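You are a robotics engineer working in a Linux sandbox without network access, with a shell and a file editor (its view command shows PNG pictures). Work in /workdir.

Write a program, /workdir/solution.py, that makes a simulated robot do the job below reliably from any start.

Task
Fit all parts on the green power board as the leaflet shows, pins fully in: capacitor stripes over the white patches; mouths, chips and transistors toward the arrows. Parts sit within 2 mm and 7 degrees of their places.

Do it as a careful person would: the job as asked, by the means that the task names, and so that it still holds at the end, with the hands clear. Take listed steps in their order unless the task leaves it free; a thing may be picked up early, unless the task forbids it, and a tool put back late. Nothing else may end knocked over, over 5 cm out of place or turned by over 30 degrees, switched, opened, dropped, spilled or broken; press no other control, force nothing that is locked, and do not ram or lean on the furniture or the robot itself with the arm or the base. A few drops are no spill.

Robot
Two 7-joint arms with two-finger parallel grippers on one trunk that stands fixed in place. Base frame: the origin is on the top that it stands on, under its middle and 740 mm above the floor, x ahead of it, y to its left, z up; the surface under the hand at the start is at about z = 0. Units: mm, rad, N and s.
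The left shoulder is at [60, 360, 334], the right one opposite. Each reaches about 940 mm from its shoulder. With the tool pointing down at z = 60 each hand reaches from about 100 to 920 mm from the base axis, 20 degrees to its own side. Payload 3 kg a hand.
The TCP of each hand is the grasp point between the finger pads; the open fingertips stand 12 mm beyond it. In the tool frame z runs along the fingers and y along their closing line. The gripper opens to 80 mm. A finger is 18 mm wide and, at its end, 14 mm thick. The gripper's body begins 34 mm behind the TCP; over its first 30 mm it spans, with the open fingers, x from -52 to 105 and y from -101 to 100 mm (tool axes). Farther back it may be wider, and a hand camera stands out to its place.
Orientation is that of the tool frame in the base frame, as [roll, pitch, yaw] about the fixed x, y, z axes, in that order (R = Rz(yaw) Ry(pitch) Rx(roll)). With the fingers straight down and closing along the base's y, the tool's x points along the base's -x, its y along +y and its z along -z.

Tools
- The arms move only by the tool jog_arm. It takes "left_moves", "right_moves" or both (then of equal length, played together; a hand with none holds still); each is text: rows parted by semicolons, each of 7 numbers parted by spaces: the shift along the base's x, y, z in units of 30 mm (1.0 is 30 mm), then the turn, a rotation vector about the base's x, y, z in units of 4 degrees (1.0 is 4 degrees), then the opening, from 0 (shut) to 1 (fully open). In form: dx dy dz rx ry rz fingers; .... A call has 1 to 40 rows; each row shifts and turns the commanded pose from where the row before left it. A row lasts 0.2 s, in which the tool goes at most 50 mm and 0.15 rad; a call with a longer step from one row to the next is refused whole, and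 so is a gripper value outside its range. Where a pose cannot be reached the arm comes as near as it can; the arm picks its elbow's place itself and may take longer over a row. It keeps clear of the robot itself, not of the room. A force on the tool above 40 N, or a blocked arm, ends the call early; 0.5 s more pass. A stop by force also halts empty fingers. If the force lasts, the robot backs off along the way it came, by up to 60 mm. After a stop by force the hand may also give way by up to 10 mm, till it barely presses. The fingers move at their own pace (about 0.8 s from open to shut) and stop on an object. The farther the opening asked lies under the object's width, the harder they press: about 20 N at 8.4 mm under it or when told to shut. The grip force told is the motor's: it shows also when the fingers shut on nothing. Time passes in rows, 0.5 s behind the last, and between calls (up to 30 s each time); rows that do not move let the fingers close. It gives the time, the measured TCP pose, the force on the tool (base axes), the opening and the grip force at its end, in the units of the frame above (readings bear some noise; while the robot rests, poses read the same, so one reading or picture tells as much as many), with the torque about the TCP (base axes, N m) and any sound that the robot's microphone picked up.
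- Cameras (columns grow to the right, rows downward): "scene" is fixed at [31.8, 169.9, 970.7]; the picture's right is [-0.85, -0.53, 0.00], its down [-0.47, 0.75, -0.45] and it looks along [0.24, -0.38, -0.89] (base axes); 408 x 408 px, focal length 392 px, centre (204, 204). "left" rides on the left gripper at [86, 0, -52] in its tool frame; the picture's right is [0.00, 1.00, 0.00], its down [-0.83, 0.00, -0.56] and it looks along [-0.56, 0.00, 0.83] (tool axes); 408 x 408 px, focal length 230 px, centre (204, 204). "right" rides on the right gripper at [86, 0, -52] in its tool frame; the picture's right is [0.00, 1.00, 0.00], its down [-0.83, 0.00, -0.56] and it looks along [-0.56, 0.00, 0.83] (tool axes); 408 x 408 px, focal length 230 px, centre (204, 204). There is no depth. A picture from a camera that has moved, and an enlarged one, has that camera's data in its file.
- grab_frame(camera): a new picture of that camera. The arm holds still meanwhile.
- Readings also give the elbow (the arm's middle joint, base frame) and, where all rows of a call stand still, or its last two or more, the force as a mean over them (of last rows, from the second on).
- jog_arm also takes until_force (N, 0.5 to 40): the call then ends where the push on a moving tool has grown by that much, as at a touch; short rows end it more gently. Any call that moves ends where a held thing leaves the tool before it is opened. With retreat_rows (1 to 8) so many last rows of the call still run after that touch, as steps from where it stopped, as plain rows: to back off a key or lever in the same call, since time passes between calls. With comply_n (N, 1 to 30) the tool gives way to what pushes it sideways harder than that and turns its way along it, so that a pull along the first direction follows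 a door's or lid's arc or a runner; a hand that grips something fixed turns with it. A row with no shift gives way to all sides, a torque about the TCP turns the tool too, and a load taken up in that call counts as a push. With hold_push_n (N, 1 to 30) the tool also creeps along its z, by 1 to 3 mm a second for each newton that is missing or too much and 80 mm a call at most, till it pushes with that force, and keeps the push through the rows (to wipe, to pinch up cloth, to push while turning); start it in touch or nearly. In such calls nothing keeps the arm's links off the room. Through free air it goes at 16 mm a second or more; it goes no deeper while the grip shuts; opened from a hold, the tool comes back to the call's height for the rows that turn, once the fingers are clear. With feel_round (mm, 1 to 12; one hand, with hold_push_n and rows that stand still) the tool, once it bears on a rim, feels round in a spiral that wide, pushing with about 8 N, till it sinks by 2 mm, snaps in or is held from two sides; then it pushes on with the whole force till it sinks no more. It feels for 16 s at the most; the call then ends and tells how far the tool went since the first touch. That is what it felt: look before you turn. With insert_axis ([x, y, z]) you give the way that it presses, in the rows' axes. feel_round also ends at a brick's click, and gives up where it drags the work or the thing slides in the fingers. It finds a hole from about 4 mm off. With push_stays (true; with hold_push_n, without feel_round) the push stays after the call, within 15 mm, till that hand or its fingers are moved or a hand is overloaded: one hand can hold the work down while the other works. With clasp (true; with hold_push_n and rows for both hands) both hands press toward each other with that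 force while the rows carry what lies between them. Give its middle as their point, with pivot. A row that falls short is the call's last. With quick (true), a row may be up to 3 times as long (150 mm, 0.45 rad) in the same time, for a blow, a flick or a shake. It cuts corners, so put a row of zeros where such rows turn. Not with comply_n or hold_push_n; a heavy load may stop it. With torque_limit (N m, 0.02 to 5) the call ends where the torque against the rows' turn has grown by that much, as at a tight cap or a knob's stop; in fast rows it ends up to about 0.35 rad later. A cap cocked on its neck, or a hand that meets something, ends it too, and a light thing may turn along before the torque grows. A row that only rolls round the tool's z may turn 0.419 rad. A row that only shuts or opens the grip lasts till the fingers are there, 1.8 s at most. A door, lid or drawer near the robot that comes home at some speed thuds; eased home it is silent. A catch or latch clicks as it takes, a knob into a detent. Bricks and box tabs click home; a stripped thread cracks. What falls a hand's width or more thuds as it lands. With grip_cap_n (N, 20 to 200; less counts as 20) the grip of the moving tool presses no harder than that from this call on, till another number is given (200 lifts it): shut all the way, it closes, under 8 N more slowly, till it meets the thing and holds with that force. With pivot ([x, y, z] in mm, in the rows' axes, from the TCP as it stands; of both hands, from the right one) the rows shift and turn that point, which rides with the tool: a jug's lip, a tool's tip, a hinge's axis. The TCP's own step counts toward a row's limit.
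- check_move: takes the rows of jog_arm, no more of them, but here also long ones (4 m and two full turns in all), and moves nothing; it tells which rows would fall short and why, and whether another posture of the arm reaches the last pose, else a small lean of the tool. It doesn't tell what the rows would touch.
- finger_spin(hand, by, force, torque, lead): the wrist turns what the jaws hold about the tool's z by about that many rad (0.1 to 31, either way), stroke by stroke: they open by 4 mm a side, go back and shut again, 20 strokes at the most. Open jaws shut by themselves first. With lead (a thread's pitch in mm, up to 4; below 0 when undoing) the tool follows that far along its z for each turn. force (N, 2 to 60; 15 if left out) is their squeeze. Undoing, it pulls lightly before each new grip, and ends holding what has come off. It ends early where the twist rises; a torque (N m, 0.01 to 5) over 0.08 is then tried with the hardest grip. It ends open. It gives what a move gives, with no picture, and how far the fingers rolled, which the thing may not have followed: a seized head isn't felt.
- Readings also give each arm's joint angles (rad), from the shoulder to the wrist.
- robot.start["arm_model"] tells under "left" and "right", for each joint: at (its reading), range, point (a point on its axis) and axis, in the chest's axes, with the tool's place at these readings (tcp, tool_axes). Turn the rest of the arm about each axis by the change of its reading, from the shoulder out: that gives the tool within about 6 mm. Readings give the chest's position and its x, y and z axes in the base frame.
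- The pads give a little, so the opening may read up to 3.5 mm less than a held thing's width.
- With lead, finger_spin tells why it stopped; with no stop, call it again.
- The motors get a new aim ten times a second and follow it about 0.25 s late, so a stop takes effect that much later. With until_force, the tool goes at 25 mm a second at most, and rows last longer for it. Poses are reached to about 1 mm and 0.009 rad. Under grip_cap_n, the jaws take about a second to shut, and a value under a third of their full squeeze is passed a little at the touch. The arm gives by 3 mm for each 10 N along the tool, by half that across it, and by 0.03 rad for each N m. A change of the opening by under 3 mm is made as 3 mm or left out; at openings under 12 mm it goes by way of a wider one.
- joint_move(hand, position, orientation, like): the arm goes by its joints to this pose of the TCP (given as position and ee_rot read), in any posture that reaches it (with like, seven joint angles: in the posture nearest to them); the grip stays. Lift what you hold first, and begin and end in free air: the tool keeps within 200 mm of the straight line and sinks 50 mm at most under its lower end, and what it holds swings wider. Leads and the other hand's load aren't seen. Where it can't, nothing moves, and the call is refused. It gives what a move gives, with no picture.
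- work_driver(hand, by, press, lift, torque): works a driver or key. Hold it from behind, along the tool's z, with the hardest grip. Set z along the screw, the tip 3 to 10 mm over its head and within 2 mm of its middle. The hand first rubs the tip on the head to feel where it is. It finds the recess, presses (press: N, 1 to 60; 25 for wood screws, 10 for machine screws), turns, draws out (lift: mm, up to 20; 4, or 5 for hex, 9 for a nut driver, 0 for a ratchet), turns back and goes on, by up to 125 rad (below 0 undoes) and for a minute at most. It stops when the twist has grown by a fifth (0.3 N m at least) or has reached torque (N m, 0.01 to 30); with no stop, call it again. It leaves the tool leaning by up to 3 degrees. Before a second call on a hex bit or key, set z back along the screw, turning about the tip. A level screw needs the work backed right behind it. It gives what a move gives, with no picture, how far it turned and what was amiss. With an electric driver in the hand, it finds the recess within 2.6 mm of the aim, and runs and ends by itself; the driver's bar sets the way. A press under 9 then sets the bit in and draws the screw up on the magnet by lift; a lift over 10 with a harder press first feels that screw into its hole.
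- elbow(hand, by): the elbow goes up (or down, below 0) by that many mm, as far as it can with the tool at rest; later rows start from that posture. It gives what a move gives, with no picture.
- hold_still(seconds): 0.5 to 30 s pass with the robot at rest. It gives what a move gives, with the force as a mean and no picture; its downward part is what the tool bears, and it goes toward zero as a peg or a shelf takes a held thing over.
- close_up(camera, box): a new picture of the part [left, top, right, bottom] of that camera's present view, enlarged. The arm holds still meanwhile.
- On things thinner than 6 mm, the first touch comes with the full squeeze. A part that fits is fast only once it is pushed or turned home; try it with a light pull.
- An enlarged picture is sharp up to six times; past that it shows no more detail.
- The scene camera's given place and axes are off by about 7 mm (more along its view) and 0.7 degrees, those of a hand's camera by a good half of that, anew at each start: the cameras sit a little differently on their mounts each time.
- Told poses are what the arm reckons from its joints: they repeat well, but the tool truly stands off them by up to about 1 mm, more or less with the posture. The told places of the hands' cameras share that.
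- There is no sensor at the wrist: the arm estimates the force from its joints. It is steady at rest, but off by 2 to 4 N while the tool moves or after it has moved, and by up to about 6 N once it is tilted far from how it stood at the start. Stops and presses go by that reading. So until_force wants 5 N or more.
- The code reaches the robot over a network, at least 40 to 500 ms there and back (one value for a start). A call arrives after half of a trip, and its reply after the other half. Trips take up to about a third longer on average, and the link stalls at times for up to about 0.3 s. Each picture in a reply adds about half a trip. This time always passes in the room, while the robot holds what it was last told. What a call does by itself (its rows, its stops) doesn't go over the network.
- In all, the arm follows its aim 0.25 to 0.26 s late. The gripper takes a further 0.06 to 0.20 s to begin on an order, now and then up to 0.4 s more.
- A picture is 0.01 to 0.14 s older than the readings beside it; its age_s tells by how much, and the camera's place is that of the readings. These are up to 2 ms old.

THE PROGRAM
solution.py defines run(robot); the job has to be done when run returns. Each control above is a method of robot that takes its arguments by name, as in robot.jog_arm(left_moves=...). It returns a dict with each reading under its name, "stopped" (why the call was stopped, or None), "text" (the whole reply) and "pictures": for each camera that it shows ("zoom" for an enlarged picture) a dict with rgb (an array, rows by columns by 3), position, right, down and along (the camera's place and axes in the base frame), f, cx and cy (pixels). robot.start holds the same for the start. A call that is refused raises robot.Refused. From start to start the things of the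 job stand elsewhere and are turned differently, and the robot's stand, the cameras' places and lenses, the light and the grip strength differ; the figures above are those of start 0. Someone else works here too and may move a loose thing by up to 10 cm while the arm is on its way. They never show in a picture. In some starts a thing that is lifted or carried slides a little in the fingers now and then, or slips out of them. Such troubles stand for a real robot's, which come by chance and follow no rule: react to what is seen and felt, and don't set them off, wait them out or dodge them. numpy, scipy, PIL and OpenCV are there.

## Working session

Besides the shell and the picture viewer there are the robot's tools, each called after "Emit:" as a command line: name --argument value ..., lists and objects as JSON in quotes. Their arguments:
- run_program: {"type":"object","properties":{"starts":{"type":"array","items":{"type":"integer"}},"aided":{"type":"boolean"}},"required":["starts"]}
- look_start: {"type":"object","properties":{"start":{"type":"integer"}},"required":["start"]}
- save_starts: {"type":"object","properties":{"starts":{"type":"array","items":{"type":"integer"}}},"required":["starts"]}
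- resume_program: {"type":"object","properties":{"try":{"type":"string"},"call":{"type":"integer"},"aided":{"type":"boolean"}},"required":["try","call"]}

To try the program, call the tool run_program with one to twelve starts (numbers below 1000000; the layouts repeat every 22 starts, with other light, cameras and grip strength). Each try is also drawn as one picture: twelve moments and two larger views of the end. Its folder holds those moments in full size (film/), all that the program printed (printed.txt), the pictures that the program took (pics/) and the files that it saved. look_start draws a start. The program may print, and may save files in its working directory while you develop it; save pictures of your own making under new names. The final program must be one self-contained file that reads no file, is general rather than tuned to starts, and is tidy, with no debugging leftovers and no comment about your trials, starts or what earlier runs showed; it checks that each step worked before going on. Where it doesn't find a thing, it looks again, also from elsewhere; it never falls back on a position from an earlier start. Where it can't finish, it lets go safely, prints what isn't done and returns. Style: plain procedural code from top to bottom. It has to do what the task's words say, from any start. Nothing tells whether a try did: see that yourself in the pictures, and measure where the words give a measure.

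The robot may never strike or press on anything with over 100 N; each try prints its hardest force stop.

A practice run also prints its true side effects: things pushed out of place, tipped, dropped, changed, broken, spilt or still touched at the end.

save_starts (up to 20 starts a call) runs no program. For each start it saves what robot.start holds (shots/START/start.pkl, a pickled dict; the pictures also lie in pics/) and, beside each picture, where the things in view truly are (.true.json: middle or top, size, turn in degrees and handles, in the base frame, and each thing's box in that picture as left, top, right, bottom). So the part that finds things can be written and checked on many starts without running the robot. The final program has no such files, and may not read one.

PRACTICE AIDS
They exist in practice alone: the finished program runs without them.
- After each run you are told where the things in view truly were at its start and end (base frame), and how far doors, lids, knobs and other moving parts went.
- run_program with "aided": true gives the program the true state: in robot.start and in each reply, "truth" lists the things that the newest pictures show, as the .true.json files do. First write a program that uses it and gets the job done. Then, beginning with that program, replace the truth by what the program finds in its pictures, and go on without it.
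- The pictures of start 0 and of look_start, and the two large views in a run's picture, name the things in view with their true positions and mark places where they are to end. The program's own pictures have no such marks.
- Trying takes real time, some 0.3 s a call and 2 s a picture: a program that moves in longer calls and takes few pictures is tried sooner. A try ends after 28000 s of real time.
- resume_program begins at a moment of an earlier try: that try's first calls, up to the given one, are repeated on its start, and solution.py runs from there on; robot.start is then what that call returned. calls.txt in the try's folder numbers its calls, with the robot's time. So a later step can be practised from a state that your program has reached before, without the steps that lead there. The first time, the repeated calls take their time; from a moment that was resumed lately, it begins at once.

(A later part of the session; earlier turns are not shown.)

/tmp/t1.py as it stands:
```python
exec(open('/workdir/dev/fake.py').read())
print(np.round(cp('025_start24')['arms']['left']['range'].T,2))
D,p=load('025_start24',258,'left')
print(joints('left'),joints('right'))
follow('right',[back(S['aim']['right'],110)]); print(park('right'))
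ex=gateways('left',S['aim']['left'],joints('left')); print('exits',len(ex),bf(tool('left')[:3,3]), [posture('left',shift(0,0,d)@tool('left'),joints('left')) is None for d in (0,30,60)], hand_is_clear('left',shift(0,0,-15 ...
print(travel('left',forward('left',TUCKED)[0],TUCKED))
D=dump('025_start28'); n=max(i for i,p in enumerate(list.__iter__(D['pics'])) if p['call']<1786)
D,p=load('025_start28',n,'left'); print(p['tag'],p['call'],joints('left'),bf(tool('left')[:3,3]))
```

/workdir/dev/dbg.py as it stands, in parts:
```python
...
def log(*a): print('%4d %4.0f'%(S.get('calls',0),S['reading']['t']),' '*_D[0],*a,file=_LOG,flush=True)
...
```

```bash
cd /workdir; for s in 0 14; do echo "#### $s"; grep -v -E "own_fit|locate" runs/032_start$s/log.txt | cut -c1-190 | head -75; done
```

```text
#### 0
  15   25  calibrate right -> True  p2-5 
  28   50  calibrate left -> True  p6-9 
  47   78  LAYOUT 0 0.7603710101035975
  49  110    examine <drum in 183 -426 8 t93 s119 c0.70 e0.48 p0.77> -> [[4 <drum in 183 -427 9 t90 s155 c0.88 e0.60 p0.96>] pic18] T:d1 dz-0 t90 p18-18 
  52  132    look_again -> <drum in 183 -427 9 t89 s305 c0.87 e0.57 p0.97> T:d1 dz-0 t90 p19-19 
  54  147     follow r True M0.22 9 off [0.  0.4 0.3] F [-0.1, 0.6, 1.9] 
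  55  149     follow r False M0.29 6 off [-0.1 -0.4  4.9] F [0.5, 1.4, 1.8] 
  56  156     follow r True M0.30 25 off [-0.7  2.1 -0.3] F [0.6, 2.3, 0.1] 
  57  157     follow r True M0.28  off [-0.3  1.7  0.1] F [1.1, 2.1, -0.2] 
  57  157    drag (190 -418 9) -> (143 -496 9)   
  57  157   move_away <drum in 183 -426 8 t93 s119 c0.70 e0.48 p0.77> -> False  p18-19 cpu31
  61  165    examine <heat si 179 -349 6 t89 s375 c0.98 e0.37 p0.08> -> [[4 <heat si 179 -349 6 t90 s486 c1.00 e0.74 p0.93>] pic20]  p20-20 
  65  181    look_again -> <heat si 180 -348 7 t90 s941 c1.00 e0.71 p0.08>  p21-21 
  67  191     follow l True M0.06 9 off [-0.6  0.1 -0.3] F [-0.6, -1.0, -0.1] 
  68  194     follow l False M0.13 6 off [ 0.2 -0.1  3.5] F [-1.2, -0.1, 0.1] 
  69  199     follow l True M0.46 25 off [-0.9  1.2  0.3] F [-1.6, -1.2, 1.9] 
  70  201     follow l True M0.18  off [-0.3  1.1 -0.1] F [-0.9, -1.0, -0.4] 
  70  201    drag (177 -366 7) -> (176 -297 7)   
  70  201   move_away <heat si 179 -349 6 t89 s375 c0.98 e0.37 p0.08> -> False  p20-21 cpu20
  72  203    examine <heat si 179 -279 7 t90 s500 c1.00 e1.00 p0.00> -> [[4 <heat si 179 -344 6 t90 s484 c1.00 e0.72 p0.95>] pic22]  p22-22 
  75  224     REFUSED joint_move right [ 255. -316.  119.] it found no way there; nothing moved
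  79  231    look_again -> <heat si 179 -343 6 t90 s1012 c1.00 e0.74 p0.82>  p23-23 
  80  241     REFUSED joint_move right [ 255. -315.  119.] it found no way there; nothing moved
  83  245     follow r False M0.19 9 off [12.6 23.8 32.6] F [1.3, 2.4, 0.4]  row 1 (row 1: the arm would meet the robot's body; short by 6
  84  247     follow r True M0.14  off [ 0.4 -0.2 -0.5] F [0.3, 0.0, -0.4] 
  84  247    drag (182 -326 7) -> (182 -326 7)   
  84  247   move_away <heat si 179 -279 7 t90 s500 c1.00 e1.00 p0.00> -> False  p22-23 cpu23
  89  257    examine <fuse ho 178 -370 6 t91 s27 c0.63 e0.11 p0.00> -> None T:d337 dz0 t90 p24-24 
  89  257   move_away <fuse ho 178 -370 6 t91 s27 c0.63 e0.11 p0.00> -> False  p24-24 
  91  264    examine <heat si 179 -343 6 t90 s500 c1.00 e1.00 p0.00> -> [[4 <heat si 180 -344 6 t90 s478 c1.00 e0.75 p0.94>] pic25]  p25-25 
  91  264   move_away <heat si 179 -343 6 t90 s500 c1.00 e1.00 p0.00> -> False  p25-25 cpu10
  93  275     examine <orange  220 -331 7 t90 s79 c0.58 e0.30 p0.03> -> [[4 <orange  220 -330 7 t87 s190 c0.92 e0.70 p0.95>] pic26] T:d3 dz-0 t90 p26-26 
  98  289     look_again -> <orange  220 -330 7 t90 s431 c0.93 e0.71 p0.86> T:d3 dz-0 t90 p27-27 
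 102  295     take_hold -> True g22.8/79.9 N20  
 110  308     put_down -> None   
 110  308    move_away <orange  220 -331 7 t90 s79 c0.58 e0.30 p0.03> -> True  p26-27 
 110  308   make_room (179 -343 6) -> None  p26-27 
 114  316    examine <heat si 180 -344 6 t90 s500 c1.00 e1.00 p0.00> -> [[4 <heat si 179 -344 6 t90 s476 c1.00 e0.74 p0.95>] pic28]  p28-28 
 117  332     REFUSED joint_move right [ 257. -348.  119.] it found no way there; nothing moved
 120  337    look_again -> <heat si 179 -343 6 t90 s1016 c1.00 e0.73 p0.65>  p29-29 
 125  353    look_again -> <heat si 179 -343 6 t91 s1027 c1.00 e0.76 p0.82>  p30-30 
 132  371    look_again -> <heat si 179 -344 6 t91 s964 c1.00 e0.76 p0.93>  p31-31 
 134  381     follow l False M0.41 9 off [ 7.  -4.7  9.7] F [-1.6, -3.4, -0.5] row 5 (row 5: the arm would meet the robot's body; short by 6
 135  383     follow l True M0.40  off [ 0.1  0.4 -0.8] F [-2.2, -2.3, -1.3] 
 135  383    drag (182 -326 6) -> (182 -326 6)   
 135  383   move_away <heat si 180 -344 6 t90 s500 c1.00 e1.00 p0.00> -> False  p28-31 cpu30
 137  385     examine <control 234 -330 19 t92 s3 c0.12 e0.15 p0.00> -> None  p32-32 
 137  385    move_away <control 234 -330 19 t92 s3 c0.12 e0.15 p0.00> -> False  p32-32 
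 137  385   make_room (180 -344 6) -> None  p32-32 
 139  391    examine <heat si 179 -344 6 t91 s500 c1.00 e1.00 p0.00> -> [[4 <heat si 180 -344 6 t90 s477 c1.00 e0.75 p0.94>] pic33]  p33-33 
 142  408     REFUSED joint_move right [ 257. -348.  119.] it found no way there; nothing moved
 145  413    look_again -> <heat si 179 -344 6 t90 s1020 c1.00 e0.74 p0.65>  p34-34 
 150  428    look_again -> <heat si 179 -343 6 t91 s1032 c1.00 e0.77 p0.83>  p35-35 
 152  439     follow r True M0.16 9 off [ 0.1 -0.5 -0.1] F [1.0, -0.3, 1.6] 
 153  441     follow r True M0.35 6 off [-0.2 -0.8 -0. ] F [-0.2, 3.0, 2.5] 
 154  445     follow r True M0.18 25 off [-0.1 -0.9 -0.4] F [0.0, -1.0, -0.5] 
 155  447     follow r True M0.23  off [-0.1 -1.   0. ] F [0.2, 1.7, -2.2] 
 155  447    drag (182 -326 7) -> (195 -280 7)   
 155  447   move_away <heat si 179 -344 6 t91 s500 c1.00 e1.00 p0.00> -> False  p33-35 cpu23
 158  450     examine <heat si 192 -298 6 t91 s500 c1.00 e1.00 p0.00> -> [[4 <heat si 181 -335 7 t90 s464 c1.00 e0.66 p0.92>] pic36]  p36-36 
 158  450      REFUSED joint_move right [ 267. -536.  158.] it found no way there; nothing moved
 160  466      REFUSED joint_move right [ 238. -597.  198.] it found no way there; nothing moved
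 167  480     look_again -> <heat si 181 -335 6 t90 s993 c1.00 e0.71 p0.90>  p37-37 
 168  489      REFUSED joint_move right [ 252. -331.  119.] it found no way there; nothing moved
 171  492      follow r False M0.17 9 off [17.6 19.4 29.4] F [1.5, 0.2, 1.1]  row 1 (row 1: the arm would meet the robot's body; short by 6
 172  494      follow r True M0.24  off [-0.2 -1.1  0.1] F [0.8, 0.3, -1.5] 
 172  494     drag (183 -317 6) -> (183 -317 6)   
 172  494    move_away <heat si 192 -298 6 t91 s500 c1.00 e1.00 p0.00> -> False  p36-37 cpu18
 172  494   make_room (179 -344 6) -> None  p36-37 cpu18
 177  504    examine <heat si 181 -335 6 t90 s500 c1.00 e1.00 p0.00> -> [[4 <heat si 181 -335 6 t90 s476 c1.00 e0.74 p0.94>] pic38]  p38-38 
 179  515    look_again -> <heat si 182 -335 6 t90 s1017 c1.00 e0.75 p0.84>  p39-39 
 184  531    look_again -> <heat si 180 -335 7 t91 s1005 c1.00 e0.75 p0.67>  p40-40 
 186  539    look_again -> <heat si 180 -335 6 t91 s1031 c1.00 e0.76 p0.77>  p41-41 
 188  549     follow r False M0.14 9 off [3.9 2.6 2.7] F [0.2, 0.2, 0.1]  row 6 (row 6: the arm would meet the robot's body; short by 5
 189  551     follow r True M0.12  off [ 0.3 -0.7  0. ] F [0.7, 1.6, -0.3] 
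#### 14
  15   25  calibrate right -> True  p2-5 
  28   51  calibrate left -> True  p6-9 
  46   79  LAYOUT 14 1.3850346652874592
  46   79  clear_narrows -> None   
  46   79  ===== 12 control card
  46   79  seating_grips 12 -> [123 {l seat w2 c0.0 -0.0 0.0 22.5 sl0 cl-0}]   
  48  111  examine <control 119 -456 4 t91 s362 c0.89 e0.48 p0.05> -> [[4 <control 120 -457 4 t98 s389 c0.86 e0.52 p0.96>] pic18] T:d3 dz0 t97 p18-18 
  48  111  choose_grip -> {r drag w0+0 c6.2 10.1 17.9 -7.5 sl141 cl92}   
  51  126  look_again -> <control 120 -458 3 t98 s804 c0.88 e0.55 p0.96> T:d2 dz-1 t97 p19-19 
  51  126  choose_grip -> {r drag w0+0 c6.2 10.2 18.0 -7.4 sl141 cl92}   cpu8
  53  138   follow r True M0.33 9 off [1.  0.1 1. ] F [-2.3, 1.6, 0.9] 
  54  140   follow r False M0.23 6 off [ 1.  -0.2  5.8] F [-2.7, 1.9, 0.6] 
  55  144   follow r True M0.21 25 off [ 0.4  0.8 -0.4] F [-1.5, 2.0, 1.2] 
  56  146   follow r True M0.37  off [-0.1  0.5 -0.4] F [-1.3, 3.1, 0.3] 
  56  146  drag (123 -474 5) -> (136 -519 5)   
  58  147  examine <control 132 -504 3 t98 s500 c1.00 e1.00 p0.00> -> [[4 <control 119 -459 4 t99 s393 c0.86 e0.51 p0.96>] pic20] T:d2 dz-0 t97 p20-20 
  58  147  choose_grip -> {r drag w0+80 c11.6 -34.8 15.6 -22.1 sl129 cl94}   cpu8
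  64  172  look_again -> <control 120 -458 3 t98 s851 c0.91 e0.59 p0.97> T:d2 dz-1 t97 p21-21 
  64  172  choose_grip -> {r drag w0+80 c11.7 -51.6 17.4 -10.4 sl132 cl91}   
  66  184   follow r True M0.36 9 off [-0.2 -0.1  0.5] F [-1.1, -0.6, 1.6] 
  67  186   follow r False M0.31 6 off [-0.2 -1.2  5.8] F [-0.7, -0.2, 2.4] 
  68  191   follow r True M0.20 25 off [ 0.6  1.7 -0.5] F [-1.0, 0.3, 1.4] 
  69  193   follow r True M0.14  off [ 0.4  1.8 -0.2] F [-0.4, 1.4, 0.5] 
  69  193  drag (123 -474 5) -> (76 -521 5)   
  73  200  examine <control 72 -505 3 t98 s500 c1.00 e1.00 p0.00> -> [[4 <control 114 -460 4 t100 s326 c0.69 e0.47 p0.90>] pic22] T:d2 dz0 t97 p22-22 
  73  200  choose_grip -> {r drag w0+80 c8.1 33.0 12.4 -32.5 sl121 cl79}   cpu9
  76  221   follow r False M0.23  off [23.8 -0.1 18.3] F [-1.7, 2.6, -0.1]  row 2 (row 2: the arm would meet the robot's body; short by 30
  76  221  travel right (115 -525 61) -> False   
  76  221  choose_grip -> {r drag w0+80 c7.0 -40.5 20.2 -31.0 sl129 cl87}   cpu8
  80  236  look_again -> <control 114 -460 3 t98 s742 c0.80 e0.53 p0.92> T:d2 dz-1 t97 p23-23 
  80  236  choose_grip -> {r drag w0+80 c7.2 -38.9 14.6 -24.1 sl141 cl94}   cpu9
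  82  249   follow r True M0.25 9 off [-0.3  0.4  0.2] F [0.8, -2.6, 1.3] 
  83  251   follow r False M0.19 6 off [-0.3 -0.4  5.6] F [0.8, -0.8, 3.4] 
  84  256   follow r True M0.29 25 off [-0.2  1.1 -0.1] F [0.5, -1.7, 1.4] 
  85  258   follow r True M0.16  off [-0.4  0.3 -0.4] F [0.9, -1.3, 1.9] 
  85  258  drag (118 -476 5) -> (100 -540 5)   
  87  259  examine <control 97 -525 3 t98 s500 c1.00 e1.00 p0.00> -> [[4 <control 114 -464 4 t99 s360 c0.80 e0.48 p0.94>] pic24] T:d1 dz0 t97 p24-24 
  87  259  choose_grip -> {r drag w0+0 c6.3 7.4 17.6 -0.8 sl149 cl91}   
  90  276  look_again -> <control 114 -464 3 t99 s753 c0.83 e0.53 p0.94> T:d1 dz-1 t97 p25-25 
  90  276  choose_grip -> {r drag w0+80 c6.4 -40.8 21.7 23.7 sl138 cl84}   
  95  289  look_again -> <control 114 -463 3 t98 s802 c0.88 e0.56 p0.96> T:d2 dz-1 t97 p26-26 
  95  289  choose_grip -> {r drag w0+80 c5.6 18.0 11.6 -41.9 sl116 cl74}   
  99  302   follow r True M0.44 9 off [-0.4 -0.  -0.2] F [-0.8, 3.9, 1.4] 
 100  304   follow r False M0.32 6 off [-0.1  0.2  5.6] F [-1.2, 2.9, 2.3] 
 101  308   follow r True M0.19 25 off [-0.1 -1.6  0. ] F [-1.4, 3.4, 0.3] 
 102  310   follow r True M0.21  off [-0.3 -1.   0. ] F [-2.3, 2.6, -0.3] 
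 102  310  drag (117 -479 5) -> (141 -522 5)   
 104  312  examine <control 138 -506 3 t98 s500 c1.00 e1.00 p0.00> -> [[4 <control 117 -470 4 t98 s409 c0.89 e0.55 p0.96>] pic27] T:d2 dz0 t97 p27-27 
 104  312  choose_grip -> {r drag w0+0 c5.3 0.4 17.4 -2.4 sl150 cl89}   
 107  327  look_again -> <control 117 -469 3 t98 s811 c0.89 e0.55 p0.95> T:d3 dz-1 t97 p28-28 
 107  327  choose_grip -> {r drag w0+0 c5.6 1.0 18.1 -0.4 sl141 cl91}   
 109  337   follow r True M0.20 9 off [-0.9 -0.   0.1] F [1.3, 0.3, 1.3] 
 110  339   follow r False M0.28 6 off [-0.6 -0.6  5.7] F [-1.2, 0.0, 3.0] 
 111  343   follow r True M0.13 25 off [-0.4 -0.1 -0.3] F [-0.7, -0.5, 1.5] 
 112  345   follow r True M0.27  off [-0.1  0.1 -0.2] F [-0.7, 0.4, 0.6] 
 112  345  drag (120 -485 5) -> (132 -532 5)   
 114  347  examine <control 129 -516 3 t98 s500 c1.00 e1.00 p0.00> -> [[4 <control 118 -472 4 t99 s402 c0.88 e0.53 p0.96>] pic29] T:d2 dz0 t97 p29-29 
 114  347  choose_grip -> {r drag w0+80 c8.1 -28.4 14.0 -30.8 sl123 cl97}   cpu8
 119  367  look_again -> <control 118 -471 3 t98 s830 c0.90 e0.57 p0.96> T:d2 dz-1 t97 p30-30 
 119  367  choose_grip -> {r drag w0+80 c11.9 -28.7 14.4 -27.6 sl123 cl97}   cpu9
 121  380   follow r True M0.47 9 off [-0.3 -0.5  0.6] F [0.3, -1.7, 0.5] 
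 122  382   follow r False M0.58 6 off [ 0.1 -1.   5.7] F [0.1, -2.0, 0.9] 
 123  386   follow r True M0.41 25 off [ 0.   0.9 -0.2] F [-0.5, -0.9, 0.5] 
 124  387   follow r True M0.17  off [0.8 1.1 0.4] F [-0.3, -1.3, 1.0] 
 124  387  drag (121 -487 5) -> (87 -521 5)   
 127  392  examine <control 84 -505 3 t98 s500 c1.00 e1.00 p0.00> -> [[4 <control 116 -474 4 t100 s337 c0.73 e0.47 p0.94>] pic31] T:d2 dz0 t97 p31-31 
 127  392  choose_grip -> {r drag w0+0 c6.9 -2.5 17.7 -1.2 sl125 cl77}   cpu9
 131  409  look_again -> <control 116 -473 3 t99 s765 c0.83 e0.55 p0.95> T:d3 dz-1 t97 p32-32 
 131  409  choose_grip -> {r drag w0+0 c5.6 -2.6 17.5 -1.1 sl125 cl78}   
 133  420   follow r True M0.32 9 off [-0.3  0.5 -0.1] F [-1.9, 2.4, 1.0] 
 134  422   follow r False M0.36 6 off [ 0.2 -0.5  5.3] F [-2.6, 2.8, 2.3] 
 135  426   follow r True M0.23 25 off [-0.6  0.6 -0.3] F [-1.5, 2.8, 1.0] 
 136  428   follow r True M0.35  off [-0.4  0.2 -0.1] F [-2.5, 2.8, 1.2] 
 136  428  drag (118 -489 6) -> (130 -535 6)   
 138  429  examine <control 128 -519 3 t99 s500 c1.00 e1.00 p0.00> -> [[4 <control 119 -485 4 t99 s411 c0.89 e0.55 p0.96>] pic33] T:d2 dz0 t97 p33-33 
```

```bash
cd /workdir; cat > dev/t13.py <<'E'
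import sys,re,glob
for d in sorted(glob.glob('/workdir/runs/%s_start*'%sys.argv[1]),key=lambda s:int(s.split('start')[1])):
    L=open(d+'/log.txt').read().split('\n'); out=[]
    for i,l in enumerate(L):
        m=re.search(r'(drag|push) \((\S+) (\S+) (\S+)\) -> \((\S+) (\S+) (\S+)\)',l)
        if not m: continue
        prev=[x for x in L[:i] if 'look_again -> <' in x or ('examine' in x and '[[' in x)][-1]
        k=re.findall(r'<([a-z ]+?) +(-?\d+) (-?\d+) (-?\d+) t',prev)[-1]
        nxt=[x for x in L[i:] if 'examine' in x and '[[' in x and k[0] in x]
        way=(float(m[5])-float(m[2]),float(m[6])-float(m[3]))
        if nxt:
            n=re.findall(r'<([a-z ]+?) +(-?\d+) (-?\d+) (-?\d+) t',nxt[0])[-1]
            out.append('%s@%s,%s plan(%.0f %.0f) got(%d %d)'%(k[0][:5],k[1],k[2],*way,int(n[1])-int(k[1]),int(n[2])-int(k[2])))
    print(d.split('/')[-1],' | '.join(out))
E
python3 dev/t13.py 032; grep -h STOP runs/032_start*/log.txt | grep -v -E "END|RESULT" | cut -c1-220; diff src_bak_2245/p7_plan.py src/p7_plan.py | grep '^<' | cut -c3- ; diff src_bak_2245/p8_act.py src/p8_act.py | grep '^<' | cut -c3-
```

```text
032_start0 heat @180,-348 plan(-1 69) got(-1 4) | heat @179,-343 plan(0 0) got(1 -1) | heat @179,-344 plan(0 0) got(1 0) | heat @179,-343 plan(13 46) got(2 8) | heat @181,-335 plan(0 0) got(0 0)
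032_start1 small@563,256 plan(-48 1) got(-9 2) | small@555,259 plan(-42 -24) got(-12 -6)
032_start2 film @143,-246 plan(-13 46) got(-2 11)
032_start4 small@480,-562 plan(-31 -8) got(-13 -4)
032_start8 drum @593,-513 plan(-65 18) got(-2 6) | drum @592,-507 plan(-46 12) got(-11 11)
032_start9 small@510,497 plan(-9 -18) got(-2 -4) | small@509,493 plan(-66 -17) got(-3 1) | small@506,494 plan(-16 -28) got(2 -6)
032_start10 film @155,-227 plan(-34 35) got(-5 11) | film @150,-216 plan(-24 42) got(-8 16) | film @142,-201 plan(-17 10) got(-7 5)
032_start12 drum @80,-234 plan(0 0) got(1 1) | drum @80,-234 plan(29 16) got(6 8)
032_start14 contr@120,-458 plan(13 -45) got(-1 -1) | contr@120,-458 plan(-47 -47) got(-6 -2) | contr@114,-460 plan(-18 -64) got(0 -4) | contr@114,-463 plan(24 -43) got(3 -7) | contr@117,-469 plan(12 -47) got(1 -3) | contr@118,-471 plan(-34 -34) got(-2 -3) | contr@116,-473 plan(12 -46) got(3 -12) | contr@118,-484 plan(-4 -2) got(-4 3)
032_start17 large@373,218 plan(48 -1) got(35 -4) | film @557,344 plan(-49 -48) got(-21 -27)
032_start18 orang@291,-195 plan(-17 -10) got(-5 0) | orang@286,-196 plan(-88 -23) got(-2 0) | orang@284,-196 plan(-19 -4) got(-14 -4)
032_start19 orang@80,-461 plan(0 0) got(0 0) | orang@80,-461 plan(-19 -65) got(0 1) | orang@80,-460 plan(-48 -47) got(0 0) | orang@80,-460 plan(-16 -28) got(0 0) | orang@80,-460 plan(-34 -33) got(2 0) | orang@82,-460 plan(-34 -57) got(-13 -12) | orang@68,-471 plan(-20 -66) got(0 -2)
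 160  491   STOP jog_arm drag stopped in row 5 (right hand): the force on the tool passed its limit at 40 N (the readings are from after the [230. 360. 438.] [ 113. -493.   24.]
  61  150   STOP jog_arm drag stopped in row 3 (right hand): the force on the tool passed its limit at 40 N (the readings are from after the [230. 360. 438.] [  59. -514.   28.]
  81  217   STOP jog_arm take_hold stopped in row 1 (right hand): the held thing left the tool; the commanded pose is now the measured one [230. 360. 438.] [ 146. -237.   25.]
  58  162    STOP jog_arm None stopped in row 5 (left hand): the held thing left the tool; the commanded pose is now the measured one [ 196. -266.   65.] [ 231. -360.  438.]
 126  398    STOP jog_arm put_down stopped in row 1 (right hand): the held thing left the tool; the commanded pose is now the measured one [230. 360. 438.] [ 454. -565.   76.]
 161  478   STOP jog_arm inspect stopped in row 20 (left hand): the held thing left the tool; the commanded pose is now the measured one [410. 116. 158.] [411.  59. 185.]
 150  438   STOP jog_arm inspect stopped in row 1 (right hand): the arm was blocked (forearm on something outside); the commanded pose is now t [ 409. -124.  171.] [ 408. -187.  164.]
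    points, tips = carry(pose, np.vstack([model["skin"][::2, :3], model["pins"], model["tips"]])), carry(pose, model["tips"])
    middle = carry(pose, model["middle"])
        askew = np.degrees(np.arccos(min(1, max(along[2], np.hypot(*along[:2]) if kind in ROUND else along[:2].max()))))
        passed, pins = (np.abs(x) < 10) & (z < 13), carry(inverse(T), tips)[:, 0]
        wedges = along[2] > 0.7 and all((np.abs(side * pins - 9.75) < 3).any() for side in (1, -1))
        if passed.sum() < 10 or wedges or foot_room(T) < -15:
            cost = 2 + (askew / 22) ** 2 + short / 4 + (aside / 9) ** 2 + 1.5 * (along[2] > 0.7)
            found.append(dict(pose=inverse(pose) @ back(T, short), width=high - low, cost=cost, rough=True, use="move",
                              gentle=along[2] > 0.7))
    """The best grip for a loose part. Its "use" is "seat", "hand over", "move", "pry" or "push"."""
    return min(options, key=lambda grip: grip["cost"]) if options else choose_push(kind, pose, failed)
def push_ways(kind, pose):
    for heading, length in itertools.product(range(0, 360, 15), (25, 40, 60, 85)):
        swept = map_cells(points + np.linspace(12 / length * way, way, 8)[:, None])
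        if gain > 0.02 and np.maximum(S["furniture"][swept], FOAM_TOP * S["foam"][swept]).max() < ground:
            ways.append((length / 500 - gain + 0.3 * (H[swept].max() > ground), way))
def pushing_hands():
    """The hand in many attitudes, with a fingertip (or both, shut) on the origin: pose, opening, and points of that tip."""
    attitudes = itertools.product((0, -15, -27, 20, 40, 46, 52), (0, -10, 10, -20, 20), (0, 1, -1), range(0, 360, 15))
    for lean, roll, finger, heading in sorted(attitudes, key=lambda a: abs(a[0]) + abs(a[1]) + 10 * abs(a[2])):
            T, opening = turn("z", heading) @ turn("y", lean) @ turn("x", roll) @ DOWN, 80 * abs(finger)
            T, skin = T @ shift(0, 47 * finger, -12), finger_skin(opening)
            T = shift(0, 0, -carry(T, skin)[:, 2].min()) @ T
            yield T, opening, carry(T, np.resize(skin[skin[:, 1] * finger <= 0], skin.shape))


def push_starts(tips, points, middle, along):
    """Where the tips can stand just behind a part, at best with a flat side across its middle: numbers, places, cost."""
    across, low = np.cross([0, 0, 1], along), tips[..., 2] < np.ptp(points[:, 2])
    depth, side = np.where(low, tips @ along, -99), tips @ across
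    face = depth > depth.max(1, keepdims=True) - 2.5
    left, right = np.where(face, side, 99).min(1), np.where(face, side, -99).max(1)
    behind, flat = depth.max(1) + ((middle - points) @ along).max() + 4, np.flatnonzero(right - left > 10)
    choices = [(flat, aside, 0) for aside in ((left + right) / 2, left + 5, right - 5, left + 2, right - 2)]
    for off in (0, 4, 8, 12):
        if off < np.ptp(points @ across) / 2:
            choices += [(np.arange(len(tips)), aside, 2 + off / 2) for aside in (left - off, right + off)]
    for numbers, aside, cost in choices:
        yield numbers, middle - np.outer(behind, along) - np.outer(aside, across), cost


def pushes(kind, pose, failed):
    """For each way out of a tight spot, if there is one: how a fingertip can stand behind the part to shove it."""
    points, middle = carry(pose, MODELS[kind]["corners"]), carry(pose, MODELS[kind]["middle"])
    middle[2] = FOAM_TOP * (points[:, 2].min() > FOAM_TOP / 2) + 1.6
    poses, openings, tips = map(np.array, zip(*pushing_hands()))
    hands = sorted(HANDS, key=lambda hand: np.linalg.norm(S["arms"][hand]["point"][0] - middle))
        stroke = way + 5 * unit(way)
        for clear, starts, cost in push_starts(tips, points, middle, unit(way)):
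            for k in (1, 0, 0.5):
                clear = clear[ball_room(balls[clear] + (starts[clear] + k * stroke)[:, None]) > ARM_MARGIN]
                clear = clear[headroom(skins[clear] + (starts[clear] + k * stroke)[:, None], 1) > 1]
            for i, hand in itertools.product(clear[:30], hands):
                T = shift(*starts[i]) @ poses[i]
                path = [T, back(T, STANDOFF)] + [shift(*k * stroke) @ T for k in (0.2, 0.4, 0.7, 1)] + [lifted(shift(*stroke) @ T)]
                if not has_failed(hand, T, failed) and min(hand_room(P, openings[i], 1) for P in path) > 1:
                    work = effort(hand, path)
                    if work is not None:
                        yield dict(pose=inverse(pose) @ T, hand=hand, use="push", way=way, stroke=stroke, width=0,
                                   opening=openings[i], cost=cost + work)
    return filter(None, (next(options(way), None) for way in push_ways(kind, pose)))
def choose_push(kind, pose, failed):
    """Of the first pushes, that after which the part is easiest to take; if all else has been tried, any of them."""
    for option in itertools.islice(pushes(kind, pose, failed), 10):
def set_fingers(hand, opening, gentle=False):
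    command("jog_arm", grip_cap_n=20 if gentle else 200, **{hand + "_moves": row(np.zeros(6), S["opening"][hand])})
        near = hand == ready and apart(tool(hand), T)[1] < 35 or looks > 2 or grip["use"] == "push"
        set_fingers(hand, 0, grip.get("gentle"))
def push(grip, pose):
    """Sets a fingertip down behind a part and shoves it out of a tight spot; gives where it should lie now."""
    if follow(hand, [T], step=5, until_force=9):
        follow(hand, [shift(*grip["stroke"]) @ T], step=4, until_force=14)
        pose = shift(*0.7 * (tool(hand) - T)[:2, 3], 0) @ pose
    T = shift(*-2 * unit(grip["way"])) @ S["aim"][hand]
    follow(hand, [T, lifted(T)], step=10)
    if grip["use"] == "push":
        pose = push(grip, pose)
        found = examine(candidate)
        grip = found and fetch(*found, [], [])
        if grip:
            put_down(grip, candidate["kind"], [])
    roll = np.clip(max(np.degrees(S["arms"][holder]["range"][6] - joints(holder)[6] + [0.3, -0.3]), key=abs), -150, 150)
def peck(hand, seat):
    offsets = [(0, 0), *arc(0.9, step=60, end=300), *arc(1.7, start=15, step=30)]
            if height < 1 or PIN_LENGTH - 1.5 < height < PIN_LENGTH + 0.5:
def set_in(grip, kind, number):
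    done = follow(hand, [shift(0, 0, 14) @ seat], step=8, until_force=12) and peck(hand, seat) and not has_slipped(grip, kind, 2.5, 8)
    for attempt in range(4 if grip["use"] == "seat" else 0):
        if set_in(grip, kind, number):
```

```bash
cd /workdir; cat dev/t1.py dev/fake.py dev/sub.py build.sh; cat dev/t10.py; sed -n 1,65p src/p1_data.py
```

```text
exec(open('/workdir/dev/cov.py').read())
for c in sys.argv[2:]:
    n,i=map(int,c.split(':')); k,pose,number=setup(n,i); seat=seating_grips(number); out=[]
    for step in range(4):
        t=time.process_time(); g=choose_grip(k,pose,seat,[]); m=middle_of(dict(kind=k,pose=pose))
        s='%s (%.0fs)'%(say(g),time.process_time()-t)
        if g and g['use']=='drag':
            T=pose@g['pose']; s+=' tip%s'%(T[:2,3].round())+' way%s op%d lean%.0f'%(g['way'][:2].round(),g['opening'],angle(T[:3,2],[0,0,-1])); pose=shift(*g['way'])@pose
        out.append(s)
        if not g or g['use']!='drag': break
    print(c,k,m.round(),bf(m),' -> '.join(out),flush=True)
exec(open('/workdir/dev/load.py').read())
TRACE=[]
def setq(h,q):
    T=forward(h,q)[0]; S['reading'].update({h+'_position':T[:3,3],h+'_ee_rot':Rotation.from_matrix(T[:3,:3]).as_euler('xyz'),h+'_joint angles':np.array(q)}); S['aim'][h]=T
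def follow(hand,poses,step=42.,**o):
    for T in poses:
        for P in line(S['aim'][hand],T):
            q=posture(hand,P,joints(hand))
            if q is None or np.abs(q-joints(hand)).max()>1: TRACE.append(('fail',hand)); return False
            setq(hand,q)
    TRACE.append(('line',hand,joints(hand))); return True
def swing(hand,end): TRACE.append(('swing',hand,joints(hand),end)); setq(hand,end); return True
def load(run,pic,held=None):
    D=dump(run); p=D['pics'][pic]; state(run,p['call']); at(p); S['held']={h:None for h in HANDS}; S['opening']=dict(p['gaps']); TRACE.clear()
    if held: S['held'][held]='x'
    return D,p
def bf(p): return carry(inverse(S['board']),p).round()
def sub(path, *pairs):
    s=open('/workdir/'+path).read()
    for a,b in pairs:
        assert s.count(a)==1,(path,a,s.count(a))
        s=s.replace(a,b)
    open('/workdir/'+path,'w').write(s)
def redef(path,name,text):
    import re
    s=open('/workdir/'+path).read(); i=s.index('def %s('%name); m=re.search(r'\n\n\n|\n*\Z',s[i:]); 
    t=text.strip('\n'); j=i+m.start()
    open('/workdir/'+path,'w').write(s[:i]+t+s[j:] if t else (s[:i]+s[j:].lstrip('\n')).rstrip('\n')+'\n')
#!/bin/bash
cd /workdir; cat src/p0_head.py src/p1_data.py src/p1b_models.py src/p[2-8]*.py "$@" > solution.py
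exec(open('/workdir/dev/fake.py').read())
# t10.py run:call ... : the state at the choose_grip event nearest to a call; map pictures
ims=[]
for a in sys.argv[1:]:
    run,call=a.split(':'); run=run if '_' in run else sorted(glob.glob('/workdir/runs/*_start'+run))[-1].split('/')[-1]; call=int(call); D=dump(run)
    e=min([e for e in D['ev'] if e[0]=='choose_grip'],key=lambda e:abs(e[3]-call)); state(run,e[3]+3); at(list.__getitem__(D['pics'],e[6]-1)); kind,pose=e[1][:2]; S['held']={h:None for h in HANDS}
    c=middle_of(dict(kind=kind,pose=pose)); print(a,kind,c.round(),pose[:3,2].round(2),'fitted',len(S['fitted']))
    xs,ys=np.meshgrid(c[0]+np.arange(150,-150,-1),c[1]+np.arange(150,-150,-1),indexing='ij'); P=np.stack([xs,ys,0*xs],-1); H=S['heights'][0][map_cells(P)]
    im=cv2.applyColorMap(np.clip(np.sqrt(H)*20,0,255).astype(np.uint8),cv2.COLORMAP_JET); cv2.circle(im,(150,150),8,(255,255,255),1)
    best=(1e9,None)
    for j in range(e[6]):
        p=list.__getitem__(D['pics'],j); px=project(p,c); d=np.abs(px-np.array(cv2.imdecode(p['rgb'],1).shape[1::-1])/2).max()/50-(p['tag'] in(None,'survey'))*20-j/100
        if d<best[0] and p['camera'][2,3]>200 and p['f']<900: best=d,j
    p=D['pics'][best[1]]; ph=sample(p['rgb'],project(p,P+[0,0,8]),cv2.BORDER_CONSTANT).astype(np.uint8)
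    ims.append(np.hstack([im,ph[...,::-1],cv2.resize(D['pics'][e[6]-1]['rgb'][...,::-1],(300,300))]))
cv2.imwrite('v/a.png',np.vstack(ims))

# ---------------------------------------------------------------- the board, the bench and the hand

BOARD_TOP = 21.8
FOAM_TOP = 8
TALLEST = 36  # the height of the tallest part, and of whatever hasn't been seen
CLUTTER = 22  # the height of the other loose things on the bench
PIN_LENGTH = 4.5

# The places of the leaflet, in its order: kind, x, y and turn on the board.
PLACES = [
    ("relay", -97, 0, 0), ("film capacitor", -11, 50, 0), ("film capacitor", 91, 50, 0),
    ("fuse holder", -59, 50, 0),
    ("orange terminal", 115, -48, 90), ("green terminal", -107, 46, -90),
    ("drum inductor", 81, -48, 0), ("drum inductor", 49, -48, 0),
    ("small capacitor", -55, -48, 0), ("small capacitor", -30, -48, 0),
    ("small capacitor", -5, -48, 0), ("small capacitor", 20, -48, 0),
    ("control card", -97, -48, 0), ("transformer", 65, 0, 0), ("ring choke", 40, 50, 0),
    ("large capacitor", -53, 0, 0), ("large capacitor", -15, 0, 0),
    ("heat sink", 24, 0, 90), ("heat sink", 107, 0, -90),
]

PINS = {
    "relay": [(-10, -4), (-10, 4), (10, 0)],
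    "film capacitor": [(-11, 0), (11, 0)],
    "fuse holder": [(-11, 0), (11, 0)],
    "orange terminal": [(-4, 0), (4, 0)],
    "green terminal": [(-8, 0), (0, 0), (8, 0)],
    "drum inductor": [(-5, 0), (5, 0)],
    "small capacitor": [(0, -4), (0, 4)],
    "control card": [(-12, 0), (-4, 0), (12, 0)],
    "transformer": [(-12, 14), (0, 14), (12, 14), (-10, -14), (10, -14)],
    "ring choke": [(-10, -6), (-10, 6), (10, -6), (10, 6)],
    "large capacitor": [(0, -5), (0, 5)],
    "heat sink": [(-12.6, 0), (12.6, 0)],
}

# What stands on the bench, in the board's frame: x from, to, y from, to, height.
FURNITURE = [
    (-140, 140, -75, 75, 25), (-121, 121, -75, 75, BOARD_TOP),  # the board's carrier
    (585, 700, -560, 560, 2000), (-900, 700, 452, 560, 2000),  # walls
]
BINS = [(-407, 330, 2, 100), (423, 330, -2, 75)]  # x, y, turn, and the room that each has to its outer side
BIN = [(-74, 74, -118, 118, 129), (-55, 55, -118, 104, 75)]  # its walls, and its low front and inside
LEAFLET = (210, 265, 60)  # half its width, its height, and the angle at which it leans back from its lower edge
NEXT_LEAFLET = (shift(-818, 250, 0), 30)  # that of the next workplace: its pose, and by how much that may be off
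MAP_CORNER = np.array([-900, -560])
MAP_SIZE = (1600, 1120)
MAST = (-60, 0, 68)  # x, y and radius, in the base frame
# The plate under each arm's foot, and the housing on it: half of the outline round the arm's axis, and the height.
FOOT = [([(25, 69), (7, 93), (-8, 96), (-115, 76), (-155, 55)], 22), ([(0, 72), (-150, 50)], 120)]

# The hand as boxes in the tool frame; a finger's y counts from its pad.
FINGER = [(-9, 9, 0, 14, -1, 12), (-9.5, 9.5, 0, 18, -8, -1), (-10, 10, 4, 22, -15, -8), (-10.5, 10.5, 9, 25, -34, -15)]
PALM = [(-19, 19, -102, 102, -108, -34), (-53, -19, -17, 17, -81, -42), (72, 109, -14, 14, -84, -47),
        (19, 80, -5, 5, -99, -70), (-45, 45, -95, 45, -160, -108)]
ARM_RADII = np.array([90, 62, 62, 60, 60, 60, 62, 65, 60, 60, 65, 62, 72, 55, 62, 55, 48, 40, 45, 42, 24, 28])
# What the robot keeps clear of its arms' feet: balls round the hand, as x, y, z and radius.
HAND_BALLS = np.array([(0, -78, -57, 37), (0, 0, -57, 37), (0, 78, -57, 37), (96, 0, -54, 21),
                       (0, -22, -34, 56), (0, 22, -34, 56), (0, 0, -140, 78)])
ARM_MARGIN = 3
JOINT_MARGIN = 0.06  # rad
TUCKED = np.array([0, -1.3, 0, 2.7, 0, 1.74, 0])  # the joint angles of an arm that waits
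ROUND = ("drum inductor", "small capacitor", "large capacitor")
EITHER_WAY = ("film capacitor", "fuse holder", "drum inductor", "ring choke")
```

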